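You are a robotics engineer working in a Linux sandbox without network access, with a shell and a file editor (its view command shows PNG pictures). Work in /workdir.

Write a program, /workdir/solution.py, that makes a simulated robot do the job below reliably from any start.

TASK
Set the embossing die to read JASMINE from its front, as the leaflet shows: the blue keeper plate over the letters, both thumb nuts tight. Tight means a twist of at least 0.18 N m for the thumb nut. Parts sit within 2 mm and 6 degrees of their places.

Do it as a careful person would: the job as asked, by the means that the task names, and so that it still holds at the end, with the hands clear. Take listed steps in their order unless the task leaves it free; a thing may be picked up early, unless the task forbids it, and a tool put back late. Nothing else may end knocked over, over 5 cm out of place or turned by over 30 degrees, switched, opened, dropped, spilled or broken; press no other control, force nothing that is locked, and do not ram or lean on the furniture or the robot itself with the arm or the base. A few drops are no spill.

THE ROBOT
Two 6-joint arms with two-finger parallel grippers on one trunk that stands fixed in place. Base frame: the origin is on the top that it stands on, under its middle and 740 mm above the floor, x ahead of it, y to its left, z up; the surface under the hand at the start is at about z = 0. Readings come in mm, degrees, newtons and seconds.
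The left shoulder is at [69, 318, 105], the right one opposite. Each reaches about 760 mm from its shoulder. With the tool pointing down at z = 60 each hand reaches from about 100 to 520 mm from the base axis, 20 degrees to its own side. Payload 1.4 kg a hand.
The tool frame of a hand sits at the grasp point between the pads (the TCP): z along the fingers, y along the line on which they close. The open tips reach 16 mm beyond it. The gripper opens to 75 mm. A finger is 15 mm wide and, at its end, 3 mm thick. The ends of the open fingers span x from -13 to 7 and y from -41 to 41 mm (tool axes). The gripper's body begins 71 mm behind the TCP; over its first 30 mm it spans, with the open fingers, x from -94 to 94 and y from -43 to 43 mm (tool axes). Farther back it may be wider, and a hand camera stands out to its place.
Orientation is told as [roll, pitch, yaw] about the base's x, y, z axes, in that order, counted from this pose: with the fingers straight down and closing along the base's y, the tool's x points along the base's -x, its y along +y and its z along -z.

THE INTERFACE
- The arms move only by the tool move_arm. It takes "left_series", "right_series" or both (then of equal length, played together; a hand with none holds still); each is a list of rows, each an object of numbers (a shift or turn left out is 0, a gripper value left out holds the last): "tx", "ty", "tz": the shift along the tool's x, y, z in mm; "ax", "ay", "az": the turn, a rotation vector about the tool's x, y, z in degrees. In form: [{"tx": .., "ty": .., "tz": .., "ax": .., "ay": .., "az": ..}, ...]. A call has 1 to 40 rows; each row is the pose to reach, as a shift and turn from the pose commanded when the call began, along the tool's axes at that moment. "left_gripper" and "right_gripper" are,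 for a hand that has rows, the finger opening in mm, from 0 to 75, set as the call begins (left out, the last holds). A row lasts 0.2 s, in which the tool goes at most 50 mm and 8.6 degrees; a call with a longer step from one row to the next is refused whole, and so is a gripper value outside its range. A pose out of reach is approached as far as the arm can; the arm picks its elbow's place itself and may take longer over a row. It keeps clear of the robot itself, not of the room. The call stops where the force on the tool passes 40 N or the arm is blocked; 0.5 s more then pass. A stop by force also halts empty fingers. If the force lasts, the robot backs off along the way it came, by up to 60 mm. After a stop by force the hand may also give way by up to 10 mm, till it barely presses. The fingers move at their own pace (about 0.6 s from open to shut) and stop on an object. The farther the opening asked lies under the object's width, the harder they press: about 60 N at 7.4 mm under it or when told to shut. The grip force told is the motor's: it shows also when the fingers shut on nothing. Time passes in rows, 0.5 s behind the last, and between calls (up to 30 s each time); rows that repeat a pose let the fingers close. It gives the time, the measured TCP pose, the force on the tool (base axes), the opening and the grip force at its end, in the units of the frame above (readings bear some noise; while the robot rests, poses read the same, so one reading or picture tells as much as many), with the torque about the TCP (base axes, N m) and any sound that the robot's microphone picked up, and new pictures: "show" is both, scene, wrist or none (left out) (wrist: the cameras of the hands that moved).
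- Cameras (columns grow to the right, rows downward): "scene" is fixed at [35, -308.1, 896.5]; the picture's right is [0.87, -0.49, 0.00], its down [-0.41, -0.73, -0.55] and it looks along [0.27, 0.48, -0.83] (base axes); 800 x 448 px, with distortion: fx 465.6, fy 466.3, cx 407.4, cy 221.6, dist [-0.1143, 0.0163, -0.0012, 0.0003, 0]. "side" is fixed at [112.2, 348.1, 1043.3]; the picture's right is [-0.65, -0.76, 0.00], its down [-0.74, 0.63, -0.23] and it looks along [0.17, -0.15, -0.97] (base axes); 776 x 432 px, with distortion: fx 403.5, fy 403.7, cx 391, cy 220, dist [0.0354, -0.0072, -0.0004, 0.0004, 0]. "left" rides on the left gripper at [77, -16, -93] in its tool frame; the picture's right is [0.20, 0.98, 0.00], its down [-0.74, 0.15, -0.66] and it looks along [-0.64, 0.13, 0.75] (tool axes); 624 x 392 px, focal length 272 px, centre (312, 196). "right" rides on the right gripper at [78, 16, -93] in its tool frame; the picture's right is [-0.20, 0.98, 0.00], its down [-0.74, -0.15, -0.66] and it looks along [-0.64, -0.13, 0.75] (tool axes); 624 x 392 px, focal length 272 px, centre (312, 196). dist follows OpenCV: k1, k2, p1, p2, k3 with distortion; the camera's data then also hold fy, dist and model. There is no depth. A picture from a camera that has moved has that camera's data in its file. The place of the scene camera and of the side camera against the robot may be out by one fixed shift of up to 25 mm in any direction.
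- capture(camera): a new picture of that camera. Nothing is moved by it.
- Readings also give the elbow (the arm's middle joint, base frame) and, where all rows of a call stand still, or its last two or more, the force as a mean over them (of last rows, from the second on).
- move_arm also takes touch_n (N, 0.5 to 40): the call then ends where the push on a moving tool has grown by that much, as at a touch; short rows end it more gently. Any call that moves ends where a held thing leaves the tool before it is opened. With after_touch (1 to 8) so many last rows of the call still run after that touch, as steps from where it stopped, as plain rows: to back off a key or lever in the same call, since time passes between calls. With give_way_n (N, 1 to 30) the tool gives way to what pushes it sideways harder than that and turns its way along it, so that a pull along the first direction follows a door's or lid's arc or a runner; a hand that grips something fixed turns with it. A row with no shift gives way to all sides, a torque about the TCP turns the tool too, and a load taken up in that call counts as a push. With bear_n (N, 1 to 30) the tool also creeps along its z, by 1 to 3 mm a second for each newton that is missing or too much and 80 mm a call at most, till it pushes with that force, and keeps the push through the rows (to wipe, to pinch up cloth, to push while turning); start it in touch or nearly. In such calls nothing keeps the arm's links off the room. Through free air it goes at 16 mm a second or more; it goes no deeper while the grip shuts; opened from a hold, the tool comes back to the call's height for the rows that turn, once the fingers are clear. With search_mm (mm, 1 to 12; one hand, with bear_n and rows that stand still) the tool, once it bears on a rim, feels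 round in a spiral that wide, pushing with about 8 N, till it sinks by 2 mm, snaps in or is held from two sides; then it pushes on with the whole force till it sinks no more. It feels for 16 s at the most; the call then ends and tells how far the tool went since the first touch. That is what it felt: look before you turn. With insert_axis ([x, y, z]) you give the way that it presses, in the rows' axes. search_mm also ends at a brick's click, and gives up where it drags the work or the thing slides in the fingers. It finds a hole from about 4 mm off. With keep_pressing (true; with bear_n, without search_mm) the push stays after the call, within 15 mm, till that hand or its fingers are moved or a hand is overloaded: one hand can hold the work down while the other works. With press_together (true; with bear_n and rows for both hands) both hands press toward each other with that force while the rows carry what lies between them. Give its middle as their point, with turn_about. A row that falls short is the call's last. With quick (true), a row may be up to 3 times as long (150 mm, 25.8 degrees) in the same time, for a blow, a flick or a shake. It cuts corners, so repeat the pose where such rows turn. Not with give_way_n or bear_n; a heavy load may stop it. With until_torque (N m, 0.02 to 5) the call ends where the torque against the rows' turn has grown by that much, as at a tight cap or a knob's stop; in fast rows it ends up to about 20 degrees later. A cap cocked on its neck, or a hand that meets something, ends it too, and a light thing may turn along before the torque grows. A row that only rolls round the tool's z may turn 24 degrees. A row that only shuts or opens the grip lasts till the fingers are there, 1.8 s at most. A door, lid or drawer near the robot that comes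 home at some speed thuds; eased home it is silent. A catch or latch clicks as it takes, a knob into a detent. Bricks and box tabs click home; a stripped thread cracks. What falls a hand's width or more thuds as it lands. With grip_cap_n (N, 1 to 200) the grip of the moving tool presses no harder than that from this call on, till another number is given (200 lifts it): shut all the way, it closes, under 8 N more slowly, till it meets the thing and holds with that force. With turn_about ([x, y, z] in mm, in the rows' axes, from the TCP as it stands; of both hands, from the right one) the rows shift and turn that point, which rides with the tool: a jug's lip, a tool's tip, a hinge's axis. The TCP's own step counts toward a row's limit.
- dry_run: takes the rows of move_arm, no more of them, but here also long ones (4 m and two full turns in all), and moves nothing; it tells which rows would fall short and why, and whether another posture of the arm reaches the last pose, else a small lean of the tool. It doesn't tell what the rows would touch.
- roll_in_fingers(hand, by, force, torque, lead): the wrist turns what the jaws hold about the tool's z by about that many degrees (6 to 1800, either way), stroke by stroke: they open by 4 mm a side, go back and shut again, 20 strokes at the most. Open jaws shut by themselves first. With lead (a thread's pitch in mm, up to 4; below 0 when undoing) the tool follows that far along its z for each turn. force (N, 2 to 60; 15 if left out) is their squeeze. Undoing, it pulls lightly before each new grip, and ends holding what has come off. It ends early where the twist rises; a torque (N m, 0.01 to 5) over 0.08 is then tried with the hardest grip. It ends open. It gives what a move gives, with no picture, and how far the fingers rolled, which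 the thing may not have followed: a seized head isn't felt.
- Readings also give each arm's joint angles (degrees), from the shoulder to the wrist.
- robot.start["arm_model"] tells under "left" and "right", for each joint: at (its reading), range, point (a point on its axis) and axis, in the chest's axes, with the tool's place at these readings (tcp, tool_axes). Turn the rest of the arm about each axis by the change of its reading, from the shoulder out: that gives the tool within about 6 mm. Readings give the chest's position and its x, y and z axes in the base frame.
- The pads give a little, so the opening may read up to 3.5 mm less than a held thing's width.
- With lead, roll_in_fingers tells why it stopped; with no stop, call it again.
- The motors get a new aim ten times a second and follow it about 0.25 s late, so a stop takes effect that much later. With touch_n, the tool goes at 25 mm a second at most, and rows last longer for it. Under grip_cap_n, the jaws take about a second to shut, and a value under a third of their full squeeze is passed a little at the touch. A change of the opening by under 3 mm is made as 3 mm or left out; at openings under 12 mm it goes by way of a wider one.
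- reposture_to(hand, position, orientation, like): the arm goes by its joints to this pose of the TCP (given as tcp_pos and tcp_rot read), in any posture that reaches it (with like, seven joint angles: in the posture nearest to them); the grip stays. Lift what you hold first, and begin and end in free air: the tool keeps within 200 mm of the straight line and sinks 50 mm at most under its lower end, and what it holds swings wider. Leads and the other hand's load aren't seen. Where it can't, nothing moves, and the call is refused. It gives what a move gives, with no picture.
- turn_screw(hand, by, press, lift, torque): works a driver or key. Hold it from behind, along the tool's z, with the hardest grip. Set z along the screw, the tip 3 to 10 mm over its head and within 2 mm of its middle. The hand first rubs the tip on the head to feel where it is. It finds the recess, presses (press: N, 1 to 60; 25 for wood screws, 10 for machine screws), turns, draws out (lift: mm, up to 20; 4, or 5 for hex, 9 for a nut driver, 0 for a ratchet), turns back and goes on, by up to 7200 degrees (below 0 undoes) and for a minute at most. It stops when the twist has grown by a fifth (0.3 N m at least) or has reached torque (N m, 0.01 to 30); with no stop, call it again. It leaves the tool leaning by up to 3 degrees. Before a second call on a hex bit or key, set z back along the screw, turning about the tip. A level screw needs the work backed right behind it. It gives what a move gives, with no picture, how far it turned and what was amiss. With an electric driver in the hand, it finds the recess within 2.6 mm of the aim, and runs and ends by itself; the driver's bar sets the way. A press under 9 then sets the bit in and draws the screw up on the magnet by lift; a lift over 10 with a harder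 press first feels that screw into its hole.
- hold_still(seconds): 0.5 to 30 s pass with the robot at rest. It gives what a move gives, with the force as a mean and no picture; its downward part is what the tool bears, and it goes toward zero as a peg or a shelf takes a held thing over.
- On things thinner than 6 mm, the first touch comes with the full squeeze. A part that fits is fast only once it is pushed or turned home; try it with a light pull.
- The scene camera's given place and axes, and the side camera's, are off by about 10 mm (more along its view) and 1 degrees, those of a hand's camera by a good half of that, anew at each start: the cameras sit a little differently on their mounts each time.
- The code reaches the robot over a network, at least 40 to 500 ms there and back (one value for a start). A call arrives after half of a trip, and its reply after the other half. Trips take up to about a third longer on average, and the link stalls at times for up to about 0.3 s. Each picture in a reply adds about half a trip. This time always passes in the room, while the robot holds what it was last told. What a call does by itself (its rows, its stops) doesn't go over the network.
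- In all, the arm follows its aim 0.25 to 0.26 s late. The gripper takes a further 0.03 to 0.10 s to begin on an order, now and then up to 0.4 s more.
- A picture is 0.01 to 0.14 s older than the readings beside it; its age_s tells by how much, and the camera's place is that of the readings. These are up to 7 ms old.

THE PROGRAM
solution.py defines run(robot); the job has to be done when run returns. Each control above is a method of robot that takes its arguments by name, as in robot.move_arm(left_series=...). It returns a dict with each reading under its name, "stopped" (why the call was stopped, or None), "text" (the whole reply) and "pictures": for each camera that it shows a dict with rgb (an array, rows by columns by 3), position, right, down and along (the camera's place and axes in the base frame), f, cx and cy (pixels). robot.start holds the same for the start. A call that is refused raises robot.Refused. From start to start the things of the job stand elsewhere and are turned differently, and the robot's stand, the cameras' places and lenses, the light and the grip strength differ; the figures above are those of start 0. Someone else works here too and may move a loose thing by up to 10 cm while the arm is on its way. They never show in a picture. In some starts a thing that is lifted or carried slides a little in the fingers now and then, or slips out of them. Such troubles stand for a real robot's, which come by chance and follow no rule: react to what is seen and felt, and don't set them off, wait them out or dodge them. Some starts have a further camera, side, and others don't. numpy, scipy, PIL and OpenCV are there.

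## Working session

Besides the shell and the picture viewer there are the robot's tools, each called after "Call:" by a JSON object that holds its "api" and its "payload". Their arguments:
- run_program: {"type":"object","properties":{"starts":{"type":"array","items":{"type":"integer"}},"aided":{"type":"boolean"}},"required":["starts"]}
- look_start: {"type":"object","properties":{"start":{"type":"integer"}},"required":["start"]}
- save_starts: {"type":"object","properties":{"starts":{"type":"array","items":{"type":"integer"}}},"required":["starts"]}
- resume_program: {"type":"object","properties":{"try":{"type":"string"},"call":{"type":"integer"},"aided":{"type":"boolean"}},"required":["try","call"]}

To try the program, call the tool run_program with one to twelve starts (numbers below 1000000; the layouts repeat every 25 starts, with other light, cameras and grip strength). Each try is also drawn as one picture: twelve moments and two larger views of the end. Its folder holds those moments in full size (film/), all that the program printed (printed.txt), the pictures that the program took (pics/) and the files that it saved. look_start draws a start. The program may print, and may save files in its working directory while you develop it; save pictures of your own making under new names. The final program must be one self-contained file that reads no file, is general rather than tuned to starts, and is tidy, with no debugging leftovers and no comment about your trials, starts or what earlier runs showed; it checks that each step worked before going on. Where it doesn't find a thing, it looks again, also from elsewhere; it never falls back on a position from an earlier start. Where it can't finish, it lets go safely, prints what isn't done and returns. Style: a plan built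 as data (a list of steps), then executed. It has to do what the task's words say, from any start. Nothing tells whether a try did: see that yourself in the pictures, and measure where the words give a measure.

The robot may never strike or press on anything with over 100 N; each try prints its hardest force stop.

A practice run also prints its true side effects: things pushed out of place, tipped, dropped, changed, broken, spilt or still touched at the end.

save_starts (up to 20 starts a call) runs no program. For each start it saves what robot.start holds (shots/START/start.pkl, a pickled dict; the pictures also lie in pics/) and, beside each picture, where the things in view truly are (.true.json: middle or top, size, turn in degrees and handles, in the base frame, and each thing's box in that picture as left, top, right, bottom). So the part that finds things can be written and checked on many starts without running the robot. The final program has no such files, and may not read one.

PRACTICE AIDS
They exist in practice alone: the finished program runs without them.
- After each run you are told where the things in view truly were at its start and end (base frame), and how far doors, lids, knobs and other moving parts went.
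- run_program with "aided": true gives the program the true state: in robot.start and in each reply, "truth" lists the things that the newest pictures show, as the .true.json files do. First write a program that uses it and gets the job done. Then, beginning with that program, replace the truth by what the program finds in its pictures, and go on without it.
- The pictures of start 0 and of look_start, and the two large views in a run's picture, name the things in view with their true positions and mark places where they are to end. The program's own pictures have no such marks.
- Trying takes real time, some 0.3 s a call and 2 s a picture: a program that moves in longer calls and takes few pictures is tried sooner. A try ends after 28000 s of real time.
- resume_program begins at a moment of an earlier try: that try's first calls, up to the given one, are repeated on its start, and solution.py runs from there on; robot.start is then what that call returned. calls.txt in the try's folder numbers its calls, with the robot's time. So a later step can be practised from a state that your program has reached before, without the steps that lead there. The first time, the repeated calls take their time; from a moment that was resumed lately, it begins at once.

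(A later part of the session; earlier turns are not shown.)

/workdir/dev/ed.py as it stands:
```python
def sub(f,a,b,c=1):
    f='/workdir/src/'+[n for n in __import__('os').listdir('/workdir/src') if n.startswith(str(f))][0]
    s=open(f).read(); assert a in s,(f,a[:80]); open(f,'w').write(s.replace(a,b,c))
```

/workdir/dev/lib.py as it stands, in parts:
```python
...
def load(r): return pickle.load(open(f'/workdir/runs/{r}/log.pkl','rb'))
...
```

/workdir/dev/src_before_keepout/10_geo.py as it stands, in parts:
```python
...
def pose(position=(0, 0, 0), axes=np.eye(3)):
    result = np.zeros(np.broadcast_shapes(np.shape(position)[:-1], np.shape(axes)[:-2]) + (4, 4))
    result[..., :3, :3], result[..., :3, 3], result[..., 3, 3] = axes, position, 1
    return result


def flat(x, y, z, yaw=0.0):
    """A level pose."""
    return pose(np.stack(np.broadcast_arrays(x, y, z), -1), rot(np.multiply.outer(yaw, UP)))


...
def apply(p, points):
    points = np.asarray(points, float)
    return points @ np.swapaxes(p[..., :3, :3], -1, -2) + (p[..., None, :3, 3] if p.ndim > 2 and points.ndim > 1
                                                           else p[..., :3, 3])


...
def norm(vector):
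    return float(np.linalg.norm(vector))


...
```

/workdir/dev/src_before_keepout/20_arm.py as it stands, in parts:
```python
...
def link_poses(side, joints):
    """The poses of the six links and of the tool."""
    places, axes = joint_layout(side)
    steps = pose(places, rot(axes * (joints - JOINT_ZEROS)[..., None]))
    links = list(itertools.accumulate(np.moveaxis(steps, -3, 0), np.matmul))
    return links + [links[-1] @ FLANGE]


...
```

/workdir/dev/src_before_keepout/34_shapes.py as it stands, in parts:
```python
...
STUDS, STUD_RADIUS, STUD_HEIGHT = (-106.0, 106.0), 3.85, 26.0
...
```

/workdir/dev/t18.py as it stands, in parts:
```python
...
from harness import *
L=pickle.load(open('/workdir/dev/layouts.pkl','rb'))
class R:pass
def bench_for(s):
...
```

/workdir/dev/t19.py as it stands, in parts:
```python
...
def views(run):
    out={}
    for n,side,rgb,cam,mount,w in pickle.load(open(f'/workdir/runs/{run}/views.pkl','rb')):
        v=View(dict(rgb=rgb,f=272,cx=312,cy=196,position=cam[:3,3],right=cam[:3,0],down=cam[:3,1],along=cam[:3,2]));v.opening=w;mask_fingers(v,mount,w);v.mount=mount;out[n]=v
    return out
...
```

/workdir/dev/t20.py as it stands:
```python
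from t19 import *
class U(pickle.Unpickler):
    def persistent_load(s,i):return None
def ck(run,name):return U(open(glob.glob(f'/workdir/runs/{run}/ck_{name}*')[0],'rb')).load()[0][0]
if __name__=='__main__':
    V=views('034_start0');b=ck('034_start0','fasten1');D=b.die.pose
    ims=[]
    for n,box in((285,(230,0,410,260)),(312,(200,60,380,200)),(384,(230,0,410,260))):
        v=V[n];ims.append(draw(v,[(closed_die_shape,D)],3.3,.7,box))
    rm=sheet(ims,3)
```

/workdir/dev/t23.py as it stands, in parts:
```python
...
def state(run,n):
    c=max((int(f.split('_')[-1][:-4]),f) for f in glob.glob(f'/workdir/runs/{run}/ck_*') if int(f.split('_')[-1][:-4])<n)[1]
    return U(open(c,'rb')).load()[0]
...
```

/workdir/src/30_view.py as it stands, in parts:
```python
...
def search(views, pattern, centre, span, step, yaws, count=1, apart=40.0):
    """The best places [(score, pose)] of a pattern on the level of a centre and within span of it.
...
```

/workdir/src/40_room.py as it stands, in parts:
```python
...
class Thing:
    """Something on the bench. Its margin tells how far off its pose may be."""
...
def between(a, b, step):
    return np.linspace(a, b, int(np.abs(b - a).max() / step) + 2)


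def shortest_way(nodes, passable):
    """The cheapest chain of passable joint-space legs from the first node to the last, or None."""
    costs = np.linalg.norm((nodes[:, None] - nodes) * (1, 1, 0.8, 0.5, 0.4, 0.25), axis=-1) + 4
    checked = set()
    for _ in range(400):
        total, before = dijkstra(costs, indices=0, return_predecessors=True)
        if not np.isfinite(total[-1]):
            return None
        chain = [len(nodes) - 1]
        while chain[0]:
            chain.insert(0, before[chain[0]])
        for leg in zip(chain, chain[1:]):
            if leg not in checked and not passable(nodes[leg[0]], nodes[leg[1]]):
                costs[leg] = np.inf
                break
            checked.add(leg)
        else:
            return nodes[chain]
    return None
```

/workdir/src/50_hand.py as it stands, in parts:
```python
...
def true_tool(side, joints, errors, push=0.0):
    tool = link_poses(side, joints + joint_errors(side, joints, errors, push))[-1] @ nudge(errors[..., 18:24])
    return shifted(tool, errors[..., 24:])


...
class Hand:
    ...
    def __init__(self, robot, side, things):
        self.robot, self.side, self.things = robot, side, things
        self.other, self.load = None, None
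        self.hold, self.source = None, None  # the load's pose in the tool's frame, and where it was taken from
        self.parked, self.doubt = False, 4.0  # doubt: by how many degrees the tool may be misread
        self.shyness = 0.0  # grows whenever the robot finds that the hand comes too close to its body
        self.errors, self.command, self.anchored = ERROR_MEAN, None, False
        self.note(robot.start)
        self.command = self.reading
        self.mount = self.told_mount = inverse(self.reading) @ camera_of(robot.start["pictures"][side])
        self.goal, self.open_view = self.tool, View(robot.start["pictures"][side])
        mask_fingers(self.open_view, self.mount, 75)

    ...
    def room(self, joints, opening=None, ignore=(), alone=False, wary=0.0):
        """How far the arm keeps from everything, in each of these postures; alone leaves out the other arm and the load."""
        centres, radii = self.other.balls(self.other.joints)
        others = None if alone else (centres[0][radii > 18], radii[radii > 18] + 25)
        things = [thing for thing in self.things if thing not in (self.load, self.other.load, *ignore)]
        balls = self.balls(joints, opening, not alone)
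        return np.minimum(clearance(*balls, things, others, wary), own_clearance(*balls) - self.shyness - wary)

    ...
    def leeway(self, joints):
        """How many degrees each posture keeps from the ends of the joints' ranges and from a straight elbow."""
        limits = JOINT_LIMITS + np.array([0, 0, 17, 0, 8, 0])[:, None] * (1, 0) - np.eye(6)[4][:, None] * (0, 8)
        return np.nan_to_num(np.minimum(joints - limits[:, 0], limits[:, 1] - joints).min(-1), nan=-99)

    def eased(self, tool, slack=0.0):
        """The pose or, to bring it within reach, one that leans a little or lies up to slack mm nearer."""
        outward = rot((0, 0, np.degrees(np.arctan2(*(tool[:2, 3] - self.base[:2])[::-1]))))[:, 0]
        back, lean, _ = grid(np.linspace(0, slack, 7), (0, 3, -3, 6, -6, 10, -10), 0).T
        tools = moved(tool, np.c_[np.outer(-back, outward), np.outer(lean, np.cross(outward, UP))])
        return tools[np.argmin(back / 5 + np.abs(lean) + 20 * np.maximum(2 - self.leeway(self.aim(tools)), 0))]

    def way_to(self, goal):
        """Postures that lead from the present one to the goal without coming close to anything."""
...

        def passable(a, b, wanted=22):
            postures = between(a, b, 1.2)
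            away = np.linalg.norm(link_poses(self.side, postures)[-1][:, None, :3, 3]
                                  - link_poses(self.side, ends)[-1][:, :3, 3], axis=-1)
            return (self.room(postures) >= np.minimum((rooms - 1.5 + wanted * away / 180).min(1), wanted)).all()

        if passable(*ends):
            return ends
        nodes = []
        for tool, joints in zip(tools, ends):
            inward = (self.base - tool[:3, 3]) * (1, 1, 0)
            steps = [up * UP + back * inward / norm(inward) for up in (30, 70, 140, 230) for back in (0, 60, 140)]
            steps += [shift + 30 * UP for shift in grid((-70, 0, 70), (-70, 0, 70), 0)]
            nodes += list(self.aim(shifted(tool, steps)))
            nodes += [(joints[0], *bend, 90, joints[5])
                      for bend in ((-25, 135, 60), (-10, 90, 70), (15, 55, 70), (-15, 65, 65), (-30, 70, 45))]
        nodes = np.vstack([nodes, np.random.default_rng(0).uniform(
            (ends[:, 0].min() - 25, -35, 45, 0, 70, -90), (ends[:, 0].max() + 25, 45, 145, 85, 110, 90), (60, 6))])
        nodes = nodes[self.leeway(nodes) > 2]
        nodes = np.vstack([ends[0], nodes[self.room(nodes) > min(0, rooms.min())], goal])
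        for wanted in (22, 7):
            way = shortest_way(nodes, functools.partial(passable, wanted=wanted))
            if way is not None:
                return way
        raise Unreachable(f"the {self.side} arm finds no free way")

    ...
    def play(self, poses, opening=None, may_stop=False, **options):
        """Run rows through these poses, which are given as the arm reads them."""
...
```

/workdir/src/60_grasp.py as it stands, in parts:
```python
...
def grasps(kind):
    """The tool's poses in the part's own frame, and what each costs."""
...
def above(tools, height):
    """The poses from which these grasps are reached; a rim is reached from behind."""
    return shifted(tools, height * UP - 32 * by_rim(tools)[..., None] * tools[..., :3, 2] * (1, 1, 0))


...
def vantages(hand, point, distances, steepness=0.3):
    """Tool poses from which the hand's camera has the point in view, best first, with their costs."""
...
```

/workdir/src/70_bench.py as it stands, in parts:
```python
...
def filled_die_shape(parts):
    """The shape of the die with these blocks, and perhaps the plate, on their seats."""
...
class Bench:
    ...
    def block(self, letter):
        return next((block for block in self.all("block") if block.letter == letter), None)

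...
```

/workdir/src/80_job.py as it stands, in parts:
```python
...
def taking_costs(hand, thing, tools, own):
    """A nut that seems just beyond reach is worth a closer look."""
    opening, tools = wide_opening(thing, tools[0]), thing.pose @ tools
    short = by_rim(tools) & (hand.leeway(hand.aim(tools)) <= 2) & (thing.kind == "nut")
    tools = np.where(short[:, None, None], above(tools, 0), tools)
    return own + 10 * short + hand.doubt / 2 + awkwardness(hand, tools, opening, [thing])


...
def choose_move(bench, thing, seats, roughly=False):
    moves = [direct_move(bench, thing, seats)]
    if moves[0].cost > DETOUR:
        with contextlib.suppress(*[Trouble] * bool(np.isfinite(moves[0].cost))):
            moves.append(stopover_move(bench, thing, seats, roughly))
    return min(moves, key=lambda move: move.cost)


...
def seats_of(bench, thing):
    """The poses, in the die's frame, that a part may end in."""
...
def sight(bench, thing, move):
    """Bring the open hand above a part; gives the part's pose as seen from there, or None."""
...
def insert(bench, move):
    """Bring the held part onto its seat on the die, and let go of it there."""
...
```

View /workdir/dev/m.png

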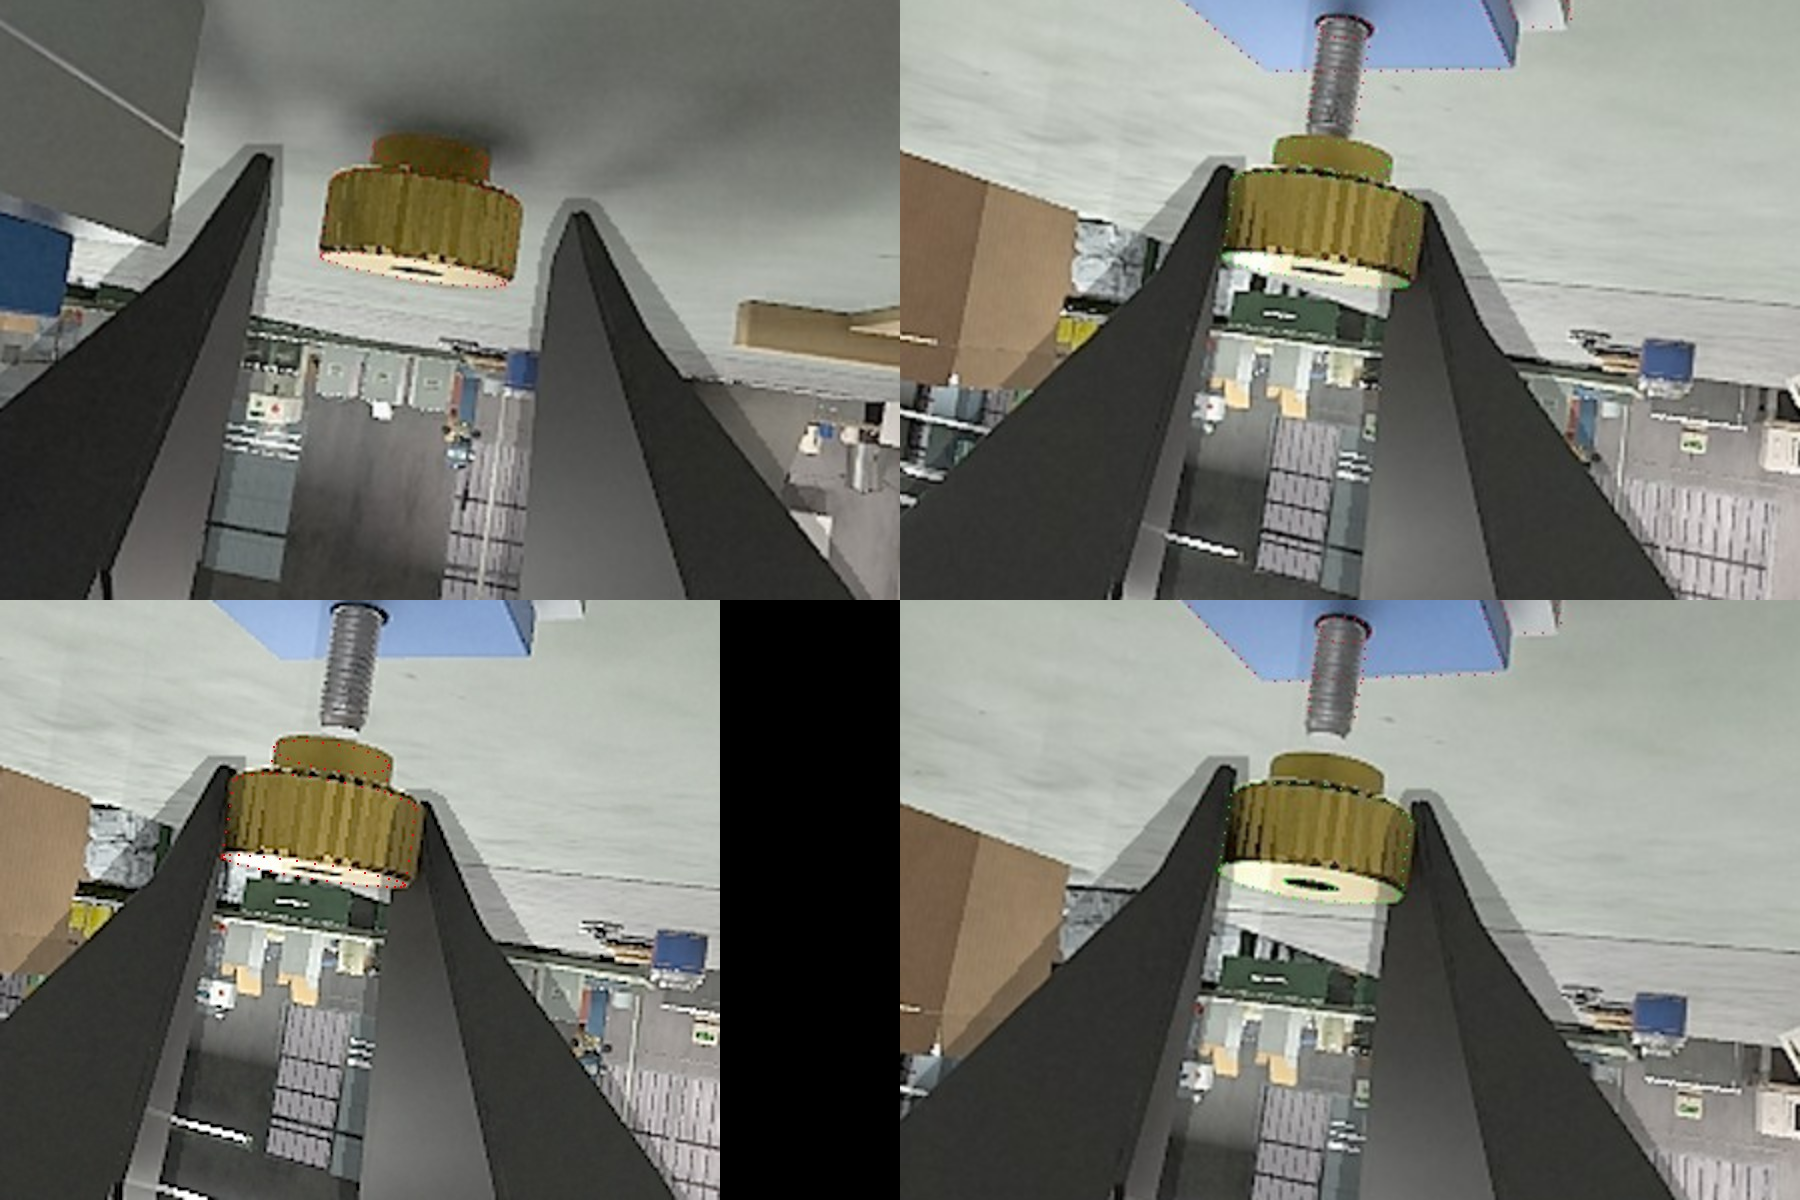

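```bash
cd /workdir/dev; sed -n '1,200p' ../src/34_shapes.py | grep -v "^$" | sed -n '1,28p;75,140p'; cat > t53.py <<'E'
from t23 import *
import lib
out=[]
for run in sorted(glob.glob('/workdir/runs/04[246]_*/out.txt')):
    r=run.split('/')[-2];txt=open(run).read()
    L=re.findall(r'^\[(\d+)\|\d+s\] die (\w).*\n\[\d+\|\d+s\] nut height (\S+) .*?(\[\(.*)$',txt,re.M)
    if not L:continue
    V=views(r)
    for n,s,hh,tr in L:
        n=int(n);b,step=state(r,n);v=V[n];D=b.die.pose;x=STUDS[int(step[-1])-1]
        parts=[p for p in b.things if p.seat is not None and p.kind!='nut']
        T=[t[0] for t in eval(tr)];T=min(T,key=lambda t:norm(t[:2]-apply(D,(x,0,0))[:2]))
        if T[2]<40 or norm(T[:2]-apply(D,(x,0,0))[:2])>12:continue
        N=Thing('nut',D@flat(x,0,T[2]-33))
        sp=np.array([2,2,1.2,.4,.4,.4])
        f=max((fit([v],filled_die_shape(parts),D,sp,re_,N.hides,1.0,st) for st,re_ in [((0,0,0),(10,7,5,3.5,2.5,2))]+[(s,(4,3,2,2)) for s in((0,0,0),(2,0,0),(-2,0,0),(0,2,0),(0,-2,0))]),key=Fit.merit)
        if f.share<.6:continue
        P=f.pose@flat(x,0,T[2]-33)
        g=fit([v],nut_shape,P,(8,8,8,.2,.2,.1),(5,3.5,2.5,2,2,2),noise=.5)
        e=P[:3,3]+12*UP-v.camera[:3,3];d=norm(e);m=gap(P,g.pose)[:3]
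        if g.share>.5:
            out.append((r,n,P,v,np.degrees(np.arcsin(-e[2]/d)),d));print(r,n,'elev %.0f dist %.0f'%out[-1][-2:],'along %.1f'%(m@e/d),'%.2f %d'%(g.share,g.count),'die %.2f %d'%(f.share,f.count))
pickle.dump(out,open('/tmp/nutviews.pkl','wb'))
E
python3 t53.py
```

```text
# ---------------------------------------------------------------- the shapes of the parts and of the fingers
# The die: origin in the middle of its top, x from the first pocket to the last, its front at -y.
DIE_TOP, DIE_HALF, BEVEL = 24.0, (126.0, 31.9), 0.6
LUG = (149.7, 15.4, -18.4)  # the end, the half width and the top of the lugs by which it is bolted down
POCKETS, POCKET_DEPTH = [20.0 * k for k in range(-3, 4)], 10.0
MOUTH, THROAT = (8.92, 12.9, 0.0), (8.32, 12.4, -1.15)  # half sizes and heights of a pocket's chamfer
STUDS, STUD_RADIUS, STUD_HEIGHT = (-106.0, 106.0), 3.85, 26.0
def die_boxes():
    (length, width), (a, b, _) = DIE_HALF, MOUTH
    walls = [-length] + [x + s * a for x in POCKETS for s in (-1, 1)] + [length]
    return ([(-length, length, -width, width, -DIE_TOP, -POCKET_DEPTH)]
            + [(-length, length, y0, y1, -POCKET_DEPTH - 1, 0) for y0, y1 in ((-width, -b), (b, width))]
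            + [(x0, x1, -b - 1, b + 1, -POCKET_DEPTH - 1, 0) for x0, x1 in zip(walls[::2], walls[1::2])])
def pocket_edges(eye):
    """The rim of each pocket and, on the walls that face the eye, the foot of the chamfer and of the wall."""
    (a, b, _), (c, d, z) = MOUTH, THROAT
    rims = np.vstack([rectangle(x - a, x + a, -b, b, 0, 1) for x in POCKETS])
    walls = np.vstack([rectangle(x - c, x + c, -d, d, level, way, weight=weight)
                       for x in POCKETS for level, way, weight in ((z, 1, 1), (-POCKET_DEPTH, -1, 0.5))])
    slant = ((walls[:, :3] - eye) * walls[:, 6:9]).sum(1) * np.where(walls[:, 2] == z, 1, -1)
    return np.vstack([rims, walls[slant > np.where(walls[:, 2] == z, 0.5, 0.05) * eye[2]]])
def die_shape(eye, view):
    eye = eye + BEVEL * UP
    (length, width), parts = DIE_HALF, [pocket_edges(eye)]
    for k, side in enumerate([(0, -1, 0), (1, 0, 0), (0, 1, 0), (-1, 0, 0)]):
        corners = [(-length, -width), (length, -width), (length, width), (-length, width)]
        (x0, y0), (x1, y1) = corners[k], corners[(k + 1) % 4]
        facing = np.dot(side, eye - (x0, y0, 0)) > 0
def block_shape(letter=None, outline=LIGHT):
    corners = list(zip(BLOCK_SECTION, BLOCK_SECTION[1:] + BLOCK_SECTION[:1]))
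    normals = [np.array([0, z1 - z0, y0 - y1]) / np.hypot(z1 - z0, y1 - y0) for (y0, z0), (y1, z1) in corners]
    def shape(eye, view):
        parts = []
        for k, ((y0, z0), (y1, z1)) in enumerate(corners):
            seen, seen_before = (normals[n] @ (eye - (0, y0, z0)) > 0 for n in (k, k - 1))
            if seen and seen_before:
                parts.append(edge((-8, y0, z0), (8, y0, z0), normals[k] - normals[k - 1], ANY, 2, 0.4))
            elif seen != seen_before and k not in (3, 6):
                parts.append(edge((-8, y0, z0), (8, y0, z0), normals[k - 1 if seen else k], outline, 2))
            for x in (-8, 8):
                end_seen = x * eye[0] > 64
                if seen != end_seen:
                    parts.append(edge((x, y0, z0), (x, y1, z1), normals[k] if end_seen else (x / 8, 0, 0), outline, 2))
                elif seen:
                    parts.append(edge((x, y0, z0), (x, y1, z1), normals[k] - (x / 8, 0, 0), ANY, 2, 0.3))
        samples = np.vstack(parts)
        samples = samples[~behind_boxes(samples[:, :3], eye, BLOCK_BOXES + [(-4.5, 4.5, -6, 6, 26.5, LETTER_TOP)])]
        return np.vstack([samples, letter_edges(letter, eye)]) if letter and eye[2] > 40 else samples
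    return shape
# The keeper plate and the thumb nut: origin in the middle of the underside.
PLATE_HALF, PLATE_TOP, WINDOW_HALF, PLATE_HOLE = (123.6, 23.4), 7.9, (69.6, 10.3), 4.3
PLATE_BOXES = [(-123.6, 123.6, -23.4, -10.3, 0, 7.9), (-123.6, 123.6, 10.3, 23.4, 0, 7.9),
               (-123.6, -69.6, -11, 11, 0, 7.9), (69.6, 123.6, -11, 11, 0, 7.9)]
NUT_RADIUS, NUT_HUB, NUT_TOP, NUT_HOLE, HUB_RADIUS = 14.2, 6.3, 18.0, 4.0, 9.0
def plate_shape(eye, view):
    parts = []
    for (a, b), outward in ((PLATE_HALF, 1), (WINDOW_HALF, -1)):
        corners = [(-a, -b), (a, -b), (a, b), (-a, b), (-a, -b)]
        for p, q, side in zip(corners, corners[1:], outward * np.array([(0, -1, 0), (1, 0, 0), (0, 1, 0), (-1, 0, 0)])):
            facing = side @ (eye - (*p, 0)) > 0
            z = 0.3 if facing else PLATE_TOP
            parts.append(edge((*p, z), (*q, z), -side, BLUE, 3))
            if facing:
                parts.append(edge((*p, PLATE_TOP), (*q, PLATE_TOP), -side, ANY, 3, 0.3))
    samples = np.vstack(parts)
    samples = samples[~behind_boxes(samples[:, :3], eye, PLATE_BOXES)]
    return np.vstack([samples] + [circle(x, PLATE_HOLE, PLATE_TOP, 1, ANY, 16) for x in STUDS])
def nut_shape(eye, view):
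    way = 1 if eye[2] > 12 else -1
    face, back = (circle(0, NUT_RADIUS, z, -1, BRASS, 36) for z in (NUT_TOP, NUT_HUB)[::way])
    near = ((eye - face[:, :3]) * face[:, 6:9]).sum(1) < 0
    face[:, 8], back[:, 8], face[near, 9:] = -way, way, (ANY, 0.4)
    parts = [face, back[near], flanks(0, NUT_RADIUS, NUT_HUB, NUT_TOP, eye, -1, BRASS)]
    if abs(eye[2]) > 0.3 * norm(eye):
        parts.append(circle(0, NUT_HOLE, NUT_TOP * (way > 0), 1, ANY, 16))
    hub = np.vstack([circle(0, HUB_RADIUS, 0, -1, ANY), flanks(0, HUB_RADIUS, 0, NUT_HUB, eye, -1, ANY)])
    return np.vstack(parts + [hub] * bool(eye[2] < 0.3 * norm(eye)))
# How a part can lie on a level top: its turn, the height of its middle, and the grasps that it takes to stand it up.
MIDDLES = {"block": 15.0, "nut": 12.0, "plate": 4.0}
STANCES = {"block": [((0, 0, 0), 15, 0), ((0, 90, 0), 8, 1), ((99.6, 0, 0), 10.7, 1), ((180, 0, 0), 15, 2)],
           "nut": [((0, 0, 0), 12, 0), ((50.5, 0, 0), 14.6, 1), ((90, 0, 0), 14.2, 1), ((180, 0, 0), 6, 2)]}
def lying(kind, axes, middle):
    """A part's pose with these axes and its middle at a point."""
    return pose(middle - MIDDLES[kind] * axes[..., 2], axes)
044_start41 269 elev 60 dist 151 along 2.6 0.97 76 die 0.75 273
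044_start41 285 elev 54 dist 130 along 0.8 0.74 58 die 0.84 236
044_start41 300 elev 55 dist 129 along 1.5 0.79 61 die 0.83 240
044_start41 315 elev 55 dist 130 along 2.7 0.78 60 die 0.86 280
044_start52 346 elev 57 dist 154 along 0.4 0.83 65 die 0.68 221
044_start52 402 elev 52 dist 133 along 0.3 0.76 59 die 0.82 329
044_start52 437 elev 16 dist 136 along 4.2 0.84 66 die 0.82 146
044_start52 538 elev 7 dist 130 along 4.7 0.71 65 die 0.73 146
044_start55 292 elev 55 dist 158 along 2.2 0.94 73 die 0.78 280
044_start55 309 elev 53 dist 135 along 1.1 0.68 53 die 0.72 458
044_start55 325 elev 53 dist 136 along 1.4 0.69 54 die 0.77 440
044_start55 341 elev 53 dist 138 along 0.9 0.74 58 die 0.77 442
044_start55 352 elev 54 dist 137 along 1.8 0.71 55 die 0.93 406
044_start55 382 elev 16 dist 127 along 3.9 0.94 73 die 0.68 107
044_start55 399 elev 3 dist 124 along 2.4 0.62 56 die 0.61 187
044_start55 431 elev 2 dist 121 along 1.6 0.59 54 die 0.61 180
044_start55 447 elev 4 dist 124 along 0.1 0.52 47 die 0.63 186
044_start55 495 elev 4 dist 127 along 2.7 0.56 51 die 0.63 172
044_start55 507 elev 3 dist 121 along 3.0 0.58 53 die 0.68 151
044_start58 320 elev 57 dist 153 along 2.5 0.95 74 die 0.80 288
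044_start58 337 elev 52 dist 131 along 1.5 0.60 47 die 0.82 429
044_start58 353 elev 52 dist 133 along 1.6 0.60 47 die 0.81 426
044_start58 369 elev 52 dist 133 along 1.0 0.68 53 die 0.83 427
044_start58 380 elev 55 dist 135 along 0.6 0.77 60 die 0.79 528
044_start58 423 elev 17 dist 139 along 6.1 0.70 55 die 0.80 149
044_start58 504 elev 8 dist 134 along 8.0 0.80 73 die 0.61 145
044_start58 552 elev 9 dist 133 along 5.2 0.77 70 die 0.60 140
044_start69 265 elev 60 dist 158 along 3.5 0.79 62 die 0.76 184
044_start69 280 elev 53 dist 136 along 1.5 0.71 55 die 0.72 159
044_start69 295 elev 55 dist 137 along 2.2 0.67 52 die 0.74 171
044_start69 311 elev 55 dist 139 along 2.8 0.81 63 die 0.78 189
044_start69 321 elev 56 dist 138 along 2.4 0.79 62 die 0.79 146
044_start69 350 elev 60 dist 158 along 1.5 0.94 73 die 0.72 564
044_start69 367 elev 53 dist 135 along 1.9 0.75 57 die 0.70 123
044_start69 381 elev 54 dist 138 along 1.7 0.72 55 die 0.70 122
044_start69 397 elev 55 dist 140 along 2.2 0.77 60 die 0.70 121
046_start26 277 elev 57 dist 151 along 1.7 0.79 62 die 0.68 264
046_start26 295 elev 59 dist 151 along 2.5 0.86 67 die 0.69 475
046_start26 313 elev 59 dist 152 along 3.3 0.72 56 die 0.69 481
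046_start26 325 elev 58 dist 152 along 2.8 0.67 52 die 0.74 233
046_start26 344 elev 58 dist 156 along 2.8 0.67 52 die 0.65 506
046_start26 536 elev 18 dist 132 along 5.1 0.87 68 die 0.70 105
046_start26 596 elev 18 dist 131 along 1.0 0.82 65 die 0.61 103
046_start26 618 elev 17 dist 131 along 1.4 0.81 63 die 0.62 114
046_start26 646 elev 22 dist 136 along 3.8 0.75 59 die 0.61 140
046_start35 297 elev 58 dist 150 along 1.7 0.87 68 die 0.74 230
046_start35 314 elev 58 dist 148 along 1.8 0.82 64 die 0.80 201
046_start35 332 elev 58 dist 151 along 2.0 0.79 62 die 0.80 198
046_start35 350 elev 59 dist 155 along 2.2 0.77 60 die 0.79 209
046_start35 363 elev 60 dist 156 along 1.8 0.92 72 die 0.91 394
046_start35 416 elev 19 dist 133 along 3.2 0.88 69 die 0.88 135
046_start35 531 elev 21 dist 136 along 1.2 0.78 62 die 0.90 134
```

```bash
cd /workdir/dev; cat > t54.py <<'E'
from t23 import *
import lib
O=pickle.load(open('/tmp/nutviews.pkl','rb'))
def ev(**k):
    old={n:getattr(lib,n) for n in k}
    for n,x in k.items():setattr(lib,n,x)
    R=[]
    for r,n,P,v,el,d in O:
        g=fit([v],lib.nut_shape,P,(8,8,8,.2,.2,.1),(5,3.5,2.5,2,2,2),noise=.5);e=P[:3,3]+12*UP-v.camera[:3,3];R.append((el,gap(P,g.pose)[:3]@e/d,g.share))
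    R=np.array(R);print(k,*['| %.1f +-%.1f sh %.3f'%(R[m,1].mean(),R[m,1].std(),R[m,2].mean()) for m in(R[:,0]>40,(R[:,0]<40)&(R[:,0]>12),R[:,0]<12)])
    for n,x in old.items():setattr(lib,n,x)
ev()
for R in(14.1,14,13.9,13.8):ev(NUT_RADIUS=R)
for H in(8.8,8.6,8.4):ev(NUT_RADIUS=14,HUB_RADIUS=H)
for H in(5.9,6.7):ev(NUT_RADIUS=14,HUB_RADIUS=8.7,NUT_HUB=H)
for H in(17.7,18.3):ev(NUT_RADIUS=14,HUB_RADIUS=8.7,NUT_TOP=H)
E
python3 t54.py
```

```text
{} | 1.9 +-0.8 sh 0.773 | 3.3 +-1.7 sh 0.821 | 3.5 +-2.3 sh 0.644
{'NUT_RADIUS': 14.1} | 1.0 +-0.7 sh 0.775 | 2.9 +-1.6 sh 0.805 | 2.8 +-2.2 sh 0.632
{'NUT_RADIUS': 14} | 0.2 +-0.7 sh 0.781 | 2.3 +-1.6 sh 0.791 | 2.1 +-2.2 sh 0.624
{'NUT_RADIUS': 13.9} | -0.6 +-0.7 sh 0.778 | 1.8 +-1.6 sh 0.772 | 1.4 +-2.3 sh 0.617
{'NUT_RADIUS': 13.8} | -1.5 +-0.6 sh 0.786 | 1.3 +-1.6 sh 0.754 | 1.3 +-2.1 sh 0.600
{'NUT_RADIUS': 14, 'HUB_RADIUS': 8.8} | 0.2 +-0.7 sh 0.781 | 2.3 +-1.6 sh 0.791 | 1.8 +-2.2 sh 0.599
{'NUT_RADIUS': 14, 'HUB_RADIUS': 8.6} | 0.2 +-0.7 sh 0.781 | 2.3 +-1.6 sh 0.791 | 1.2 +-2.4 sh 0.562
{'NUT_RADIUS': 14, 'HUB_RADIUS': 8.4} | 0.2 +-0.7 sh 0.781 | 2.3 +-1.6 sh 0.791 | 1.1 +-2.4 sh 0.549
{'NUT_RADIUS': 14, 'HUB_RADIUS': 8.7, 'NUT_HUB': 5.9} | 0.9 +-0.7 sh 0.778 | 3.6 +-2.8 sh 0.714 | 0.6 +-2.1 sh 0.545
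{'NUT_RADIUS': 14, 'HUB_RADIUS': 8.7, 'NUT_HUB': 6.7} | -0.5 +-0.7 sh 0.779 | 0.5 +-1.5 sh 0.865 | 1.3 +-1.7 sh 0.698
{'NUT_RADIUS': 14, 'HUB_RADIUS': 8.7, 'NUT_TOP': 17.7} | -0.5 +-0.7 sh 0.778 | 0.9 +-1.5 sh 0.839 | 1.4 +-2.2 sh 0.660
{'NUT_RADIUS': 14, 'HUB_RADIUS': 8.7, 'NUT_TOP': 18.3} | 1.0 +-0.7 sh 0.779 | 2.7 +-2.3 sh 0.722 | 1.3 +-2.9 sh 0.547
```

```bash
cd /workdir/dev; sed -i '/^ev()/,$d' t54.py; cat >> t54.py <<'E'
for R in(14.2,14.1,14.0):
  for h,t in((6.7,18),(6.6,17.7),(6.9,17.8),(6.8,17.5)):ev(NUT_RADIUS=R,HUB_RADIUS=8.9,NUT_HUB=h,NUT_TOP=t)
E
python3 t54.py; grep -n "NUT_TOP\|NUT_HUB\|NUT_RADIUS" ../src/* | grep -v 34_
```

```text
{'NUT_RADIUS': 14.2, 'HUB_RADIUS': 8.9, 'NUT_HUB': 6.7, 'NUT_TOP': 18} | 1.2 +-0.8 sh 0.787 | 1.4 +-1.4 sh 0.877 | 2.5 +-1.7 sh 0.708
{'NUT_RADIUS': 14.2, 'HUB_RADIUS': 8.9, 'NUT_HUB': 6.6, 'NUT_TOP': 17.7} | 0.7 +-0.8 sh 0.808 | 0.5 +-1.1 sh 0.868 | 1.6 +-1.5 sh 0.695
{'NUT_RADIUS': 14.2, 'HUB_RADIUS': 8.9, 'NUT_HUB': 6.9, 'NUT_TOP': 17.8} | 0.4 +-0.8 sh 0.820 | -0.1 +-0.9 sh 0.832 | 1.5 +-1.1 sh 0.690
{'NUT_RADIUS': 14.2, 'HUB_RADIUS': 8.9, 'NUT_HUB': 6.8, 'NUT_TOP': 17.5} | -0.1 +-0.8 sh 0.833 | -0.8 +-0.8 sh 0.800 | 0.6 +-1.0 sh 0.653
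{'NUT_RADIUS': 14.1, 'HUB_RADIUS': 8.9, 'NUT_HUB': 6.7, 'NUT_TOP': 18} | 0.4 +-0.7 sh 0.786 | 0.9 +-1.5 sh 0.871 | 2.0 +-1.7 sh 0.712
{'NUT_RADIUS': 14.1, 'HUB_RADIUS': 8.9, 'NUT_HUB': 6.6, 'NUT_TOP': 17.7} | -0.2 +-0.7 sh 0.801 | -0.1 +-1.3 sh 0.884 | 1.1 +-1.5 sh 0.716
{'NUT_RADIUS': 14.1, 'HUB_RADIUS': 8.9, 'NUT_HUB': 6.9, 'NUT_TOP': 17.8} | -0.4 +-0.7 sh 0.822 | -0.8 +-0.9 sh 0.855 | 1.1 +-1.2 sh 0.698
{'NUT_RADIUS': 14.1, 'HUB_RADIUS': 8.9, 'NUT_HUB': 6.8, 'NUT_TOP': 17.5} | -1.0 +-0.7 sh 0.832 | -1.5 +-0.8 sh 0.814 | 0.2 +-0.9 sh 0.671
{'NUT_RADIUS': 14.0, 'HUB_RADIUS': 8.9, 'NUT_HUB': 6.7, 'NUT_TOP': 18} | -0.5 +-0.7 sh 0.779 | 0.5 +-1.5 sh 0.865 | 1.7 +-1.7 sh 0.709
{'NUT_RADIUS': 14.0, 'HUB_RADIUS': 8.9, 'NUT_HUB': 6.6, 'NUT_TOP': 17.7} | -1.0 +-0.7 sh 0.797 | -0.7 +-1.3 sh 0.873 | 0.7 +-1.6 sh 0.719
{'NUT_RADIUS': 14.0, 'HUB_RADIUS': 8.9, 'NUT_HUB': 6.9, 'NUT_TOP': 17.8} | -1.3 +-0.7 sh 0.818 | -1.5 +-1.0 sh 0.868 | 0.6 +-1.3 sh 0.695
{'NUT_RADIUS': 14.0, 'HUB_RADIUS': 8.9, 'NUT_HUB': 6.8, 'NUT_TOP': 17.5} | -1.8 +-0.7 sh 0.834 | -2.2 +-0.8 sh 0.826 | -0.2 +-0.9 sh 0.676
../src/40_room.py:11:    "nut": [(-13.5, 13.5, -13.5, 13.5, 0, NUT_TOP)],
```

```bash
cd /workdir/dev; python3 - <<'E'
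from ed import sub
sub(34,'14.2, 6.3, 18.0, 4.0, 9.0','14.15, 6.75, 17.75, 4.0, 8.9')
E
cat > t55.py <<'E'
# aim errors along / across the line of sight, from aided logs: python3 t55.py '04[46]'
from lib import *
import re,collections
L=pickle.load(open('/workdir/dev/layouts.pkl','rb'));G=collections.defaultdict(list);N=collections.defaultdict(list)
for f in sorted(glob.glob(f'/workdir/runs/{sys.argv[1]}_*/out.txt')):
    s=int(f.split('start')[1].split('/')[0]);D=flat(*L[s%25]['die'][:2],24,L[s%25]['die'][2]);prev=None
    for l in open(f):
        if ' move ' in l:prev=None
        m=re.search(r'aimed \[(.*?)\] (\d+) (-?\d+) (letter \w|plate|nut) (.*)',l)
        if not m:continue
        g=np.array(m[1].split(),float);tilt,yaw=int(m[2]),int(m[3]);k=m[4][:3]
        key=(k,0 if tilt<20 else 20 if tilt<33 else 33)
        if prev is None and m[5].strip():
            t=eval(m[5])
            if k=='nut':t=max(t,key=lambda t:t[0][2]);P=min((apply(D,(x,0,0)) for x in STUDS),key=lambda p:norm(p[:2]-t[0][:2]))
            else:P=apply(D,(POCKETS[WORD.index(m[4][-1])] if k=='let' else 0,0,0))
            e=np.array(t[0][:2])-P[:2]-g[:2];a=-rot((0,0,yaw))[:2,:2].T@e;G[key].append(a)
        if prev is None:N[key].append(0)
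        N[key][-1]+=1;prev=1
for k in sorted(G):A=np.array(G[k]);print(k,len(A),'ahead/across',A.mean(0),'sd',A.std(0),'tries',np.bincount(N[k])[1:])
E
python3 t55.py '04[46]'
```

```text
('let', 0) 34 ahead/across [-1.3  -0.19] sd [3.08 0.58] tries [34]
('let', 20) 25 ahead/across [ 0.04 -0.59] sd [1.2  0.59] tries [25]
('let', 33) 4 ahead/across [-0.97  0.11] sd [1.21 0.74] tries [4]
('nut', 0) 8 ahead/across [-0.72 -0.98] sd [2.07 1.45] tries [7 0 1]
('nut', 20) 2 ahead/across [-2.61  0.19] sd [0.06 0.98] tries [1 0 1]
('nut', 33) 6 ahead/across [-2.37  0.07] sd [1.08 0.92] tries [3 0 2 0 0 0 0 0 0 0 0 1]
('pla', 0) 3 ahead/across [0.36 0.03] sd [3.26 0.47] tries [2 1]
('pla', 20) 6 ahead/across [ 1.75 -0.51] sd [0.88 0.68] tries [4 2]
```

```bash
cd /workdir/dev; cat > t56.py <<'E'
from t23 import *
import lib
b,_=state('046_start41',62) if 0 else U(open('/workdir/runs/046_start41/ck_setE_61.pkl','rb')).load()[0]
h=b.hands[0];th=b.block('E');m=choose_move(b,th,seats_of(b,th))
goal=h.aim(h.eased(above(th.pose@m.grasp,35)));print(h.joints,goal,h.room(np.array([h.joints,goal])))
sw=lib.shortest_way;cnt=[0]
def spy(nodes,p):
    cnt[0]=0
    def q(a,b):cnt[0]+=1;return p(a,b)
    t=time.time();r=sw(nodes,q);print(len(nodes),'legs tried',cnt[0],r is not None,'%.1fs'%(time.time()-t));return r
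lib.shortest_way=spy
try:print(h.way_to(goal))
except Trouble as e:print(e)
E
python3 t56.py
```

```text
[140.4    3.07 104.97  62.78  99.85  50.4 ] [-11.42  35.66  67.83  67.52  93.85  24.91] [30.88 21.18]
65 legs tried 418 False 12.6s
65 legs tried 422 False 14.4s
the left arm finds no free way
```

```bash
cd /workdir/dev; python3 - <<'E'
from ed import sub
s=open('/workdir/src/40_room.py').read();k=s.index('def shortest_way')
open('/workdir/src/40_room.py','w').write(s[:k]+'''def shortest_way(nodes, passable, patience):
    """A short chain of passable joint-space legs from the first node to the last, or None."""
    lengths = np.linalg.norm((nodes[:, None] - nodes) * (1, 1, 0.8, 0.5, 0.4, 0.25), axis=-1)
    costs = lengths + lengths ** 2 / 60 + 4
    is_free = functools.lru_cache(None)(lambda a, b: passable(nodes[a], nodes[b]))
    for _ in range(patience):
        total, before = dijkstra(costs, indices=0, return_predecessors=True)
        if not np.isfinite(total[-1]):
            return None
        chain = [len(nodes) - 1]
        while chain[0]:
            chain.insert(0, before[chain[0]])
        blocked = next((leg for leg in zip(chain, chain[1:]) if not is_free(*leg)), None)
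        if blocked is None:
            way = [0]
            while way[-1] != chain[-1]:
                way.append(next(node for node in chain[::-1] if is_free(way[-1], node)))
            return nodes[way]
        costs[blocked] = costs[blocked[::-1]] = np.inf
    return None


''')
sub(50,'''        def passable(a, b, wanted=22):
            postures = between(a, b, 1.2)
            away = np.linalg.norm(link_poses(self.side, postures)[-1][:, None, :3, 3]
                                  - link_poses(self.side, ends)[-1][:, :3, 3], axis=-1)
            return (self.room(postures) >= np.minimum((rooms - 1.5 + wanted * away / 180).min(1), wanted)).all()

        if passable(*ends):
            return ends
        nodes = []
''','''        def roomy(postures, wanted):
            away = np.linalg.norm(true_tool(self.side, postures, self.errors)[:, None, :3, 3] - tools[:, :3, 3], axis=-1)
            return self.room(postures) >= np.minimum((rooms - 1.5 + wanted * away / 180).min(1), wanted)

        def passable(a, b, wanted=22):
            return all(roomy(between(a, b, step), wanted).all() for step in (7, 1.2))

        if passable(*ends):
            return ends
        nodes = list(self.trail)
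''')
sub(50,'''        nodes = np.vstack([nodes, np.random.default_rng(0).uniform(
            (ends[:, 0].min() - 25, -35, 45, 0, 70, -90), (ends[:, 0].max() + 25, 45, 145, 85, 110, 90), (60, 6))])
        nodes = nodes[self.leeway(nodes) > 2]
        nodes = np.vstack([ends[0], nodes[self.room(nodes) > min(0, rooms.min())], goal])
        for wanted in (22, 7):
            way = shortest_way(nodes, functools.partial(passable, wanted=wanted))
            if way is not None:
                return way
''','''        for wanted, count, least in ((22, 60, (-35, 45, 0)), (9, 80, (-45, 25, -20)), (4, 200, (-60, 20, -60))):
            nodes = np.vstack([nodes, self.dice.uniform((ends[:, 0].min() - 25, *least, 60, -90),
                                                        (ends[:, 0].max() + 25, 45, 145, 85, 120, 90), (count, 6))])
            nodes = nodes[self.leeway(nodes) > 2]
            way = shortest_way(np.vstack([ends[0], nodes[roomy(nodes, wanted)], goal]),
                               functools.partial(passable, wanted=wanted), 5 * count)
            if way is not None:
                self.trail = [*self.trail[-8:], *way[1:-1]]
                return way
''')
sub(50,'''        self.errors, self.command, self.anchored = ERROR_MEAN, None, False
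''','''        self.trail, self.dice = [], np.random.default_rng(0)  # the last waypoints, and a source of new ones
        self.errors, self.command, self.anchored = ERROR_MEAN, None, False
''')
E
sed -i 's/^def spy(nodes,p):/h.trail=[];h.dice=np.random.default_rng(0)\ndef spy(nodes,p,n):/; s/r=sw(nodes,q)/r=sw(nodes,q,n)/' t56.py; python3 t56.py
cat > t57.py <<'E'
# planner benchmark between random vantages
from t18 import *
from multiprocessing import Pool
def one(s):
    b=bench_for(s);rng=np.random.default_rng(s);R=[]
    for h in b.hands:
        for g in b.hands:g.joints=np.array([-90,-18,108,65,90,0.])
        P=[]
        for th in b.things[1:]:
            if th.kind in('nut','plate','die') or th.letter in list('JNM'):
                T,_=vantages(h,th.pose[:3,3]+20*UP,(150,200,260))
                if len(T):P+=[h.aim(T[rng.integers(min(len(T),30))])]
                if th.kind!='die':
                    tl,own=grasps(th.kind);c=taking_costs(h,th,tl,own)
                    if np.isfinite(c.min()):P+=[h.aim(above(th.pose@tl[np.argmin(c)],35))]
        for _ in range(14 if len(P)>1 else 0):
            i,j=rng.choice(len(P),2,replace=False);h.joints=P[i];t=time.time()
            try:w=h.way_to(P[j]);R.append((time.time()-t,len(w),np.abs(np.diff(w,axis=0)).max(1).sum()/np.abs(w[0]-w[-1]).max(),h.room(np.vstack([between(a,c,2) for a,c in zip(w,w[1:])])).min()-h.room(w[[0,-1]]).min()))
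            except Trouble:R.append((time.time()-t,0,0,0));print(s,h.side,P[i].round(),P[j].round(),h.room(np.array([P[i],P[j]])),flush=True)
    R=np.array(R);return f'{s} n {len(R)} fail {(R[:,1]==0).sum()} time mean {R[:,0].mean():.1f} max {R[:,0].max():.1f} nodes max {R[:,1].max()} stretch {R[:,2].mean():.2f} {R[:,2].max():.1f}'
if __name__=='__main__':
    with Pool(2) as p:
        for l in p.imap(one,map(int,sys.argv[1:])):print(l,flush=True)
E
python3 t57.py 16 0 4 3 13 19 1 14
```

```text
[140.4    3.07 104.97  62.78  99.85  50.4 ] [-11.42  35.66  67.83  67.52  93.85  24.91] [30.88 21.18]
53 legs tried 58 True 0.4s
[[140.4    3.07 104.97  62.78  99.85  50.4 ]
 [140.4  -10.    90.    70.    90.    50.4 ]
 [140.4  -30.    70.    45.    90.    50.4 ]
 [ 92.13 -13.42  49.1    1.4  108.8   74.3 ]
 [ 49.1   11.9   57.27  79.37 101.04  58.28]
 [-11.42  35.66  67.83  67.52  93.85  24.91]]
16 n 28 fail 0 time mean 0.5 max 1.7 nodes max 7.0 stretch 1.64 3.9
0 n 28 fail 0 time mean 0.1 max 0.2 nodes max 3.0 stretch 1.04 1.3
4 n 28 fail 0 time mean 0.1 max 0.2 nodes max 4.0 stretch 1.10 1.6
3 n 28 fail 0 time mean 0.0 max 0.2 nodes max 3.0 stretch 1.04 1.6
13 n 28 fail 0 time mean 0.1 max 0.2 nodes max 3.0 stretch 1.06 1.6
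19 n 28 fail 0 time mean 0.1 max 0.2 nodes max 4.0 stretch 1.11 2.6
1 n 28 fail 0 time mean 0.1 max 0.2 nodes max 3.0 stretch 1.04 1.6
14 n 28 fail 0 time mean 0.1 max 0.2 nodes max 4.0 stretch 1.03 1.5
```

```bash
cd /workdir/dev; python3 - <<'E'
from ed import sub
sub(80,'''# Where to try, along and across the camera's line of sight.
TRIES = [(0, 0), (1.5, 0), (-1.5, 0), (0, 1.2), (0, -1.2), (3, 0), (-3, 0), (1.5, 1.2), (-1.5, -1.2), (1.5, -1.2),
         (-1.5, 1.2), (4.5, 0), (-4.5, 0)]
''','''# Where to try, back along the camera's line of sight and across it, in steps that suit each part's play.
TRIES = [(0, 0), (-1, 0), (1, 0), (0, 1), (0, -1), (-2, 0), (2, 0), (-1, -1), (1, 1), (-1, 1), (1, -1), (-3, 0), (3, 0)]
STEPS = {"block": (1.5, 1.2), "plate": (-1.5, 1.2), "nut": (2.2, 1.6)}
''')
sub(80,'for aside in TRIES:','for aside in np.multiply(TRIES, STEPS[thing.kind]):')
E
cat sumry.py; python3 sumry.py 046 | cut -c1-220 | head -70; cd ..
```

```text
# one-screen summary of runs: python3 dev/sumry.py 036
import sys,glob,re
for d in sorted(glob.glob(f'/workdir/runs/{sys.argv[1]}*')):
    o=[];t=0
    for l in open(d+'/out.txt'):
        m=re.match(r'\[(\d+)\|(\d+)s\] (.*)',l)
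        if not m:continue
        n,t,x=m.groups()
        if x.startswith('====='):o.append(f"\n  {n}|{t} {x.split()[1][:5]} {x.split()[-1]}:" if len(sys.argv)>2 else f" |{n} {x.split()[-1]}")
        elif x.startswith('move'):w=x.split();k=w.index('tilt');o.append(' '+w[k-3][0]+w[k+1]+('' if 'final' in x else '>'))
        elif x.startswith('work_in'):o.append('+' if 'True' in x else '-')
        elif x.startswith('rub'):o.append('~')
        elif x.startswith('spot') and 'NONE' in x:o.append('?')
        elif x.startswith('again NONE'):o.append('a?')
        elif x.startswith('die') and 'NONE' in x:o.append('d?')
        elif x.startswith('strokes'):o.append(' ['+x[8:]+']')
        elif x.startswith('nut height'):o.append(' h'+(x.split()[2][:4]))
        elif x.startswith('STOPPED'):o.append('T' if 'torque grew' in x else f' !!{n}{x[16:110]}')
        elif x.startswith('trouble'):o.append(f' !!{n}'+x.split("':")[1])
        elif x.startswith(('NOT','Trace')):o.append(' '+x[:40])
    print(d.split('/')[-1],t+'s',''.join(o))
046_start26 1800s  |0 front |41 nuts |53 parts r66> l66> |94 J l8~~~~~+ |118 A l16+ |136 S l16+ |152 M l24+ |170 I l24~+ |188 N l24+ |202 E l30+ |220 word |222 plate r24+ |244 1 r10~~-~~-+ [right 235 0] h4.67 h5.34 h2.34
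046_start35 1485s  |0 front |41 nuts |53 parts l44>? r66> |93 J l8+ |112 A l16+ |130 S l16+ |146 M l16+ |162 I l24+ |179 N l0> l24 !!204 stopped in row 8 (left hand): the held thing left the tool; the commanded pose is n
046_start41 222s  |0 front |48 nuts |61 parts |61 E l8 !!61 the left arm finds no free way l8 !!61 the left arm finds no free way l8 !!61 the left arm finds no free way l8 !!61 the left arm finds no free way l8 !!61 the 
046_start47 1247s  |0 front |41 nuts |54 parts |54 E l24+ |75 N l35+ |94 I l16+ |112 M l30+ |133 S l8+ |153 A l8+ |170 J l8+ |191 word |193 plate l0~~+ |223 1 l0+ [left 240 0] h7.27 h3.99 h1.56 h-1.1T h-1.2TT |312 2 l0+ 
```

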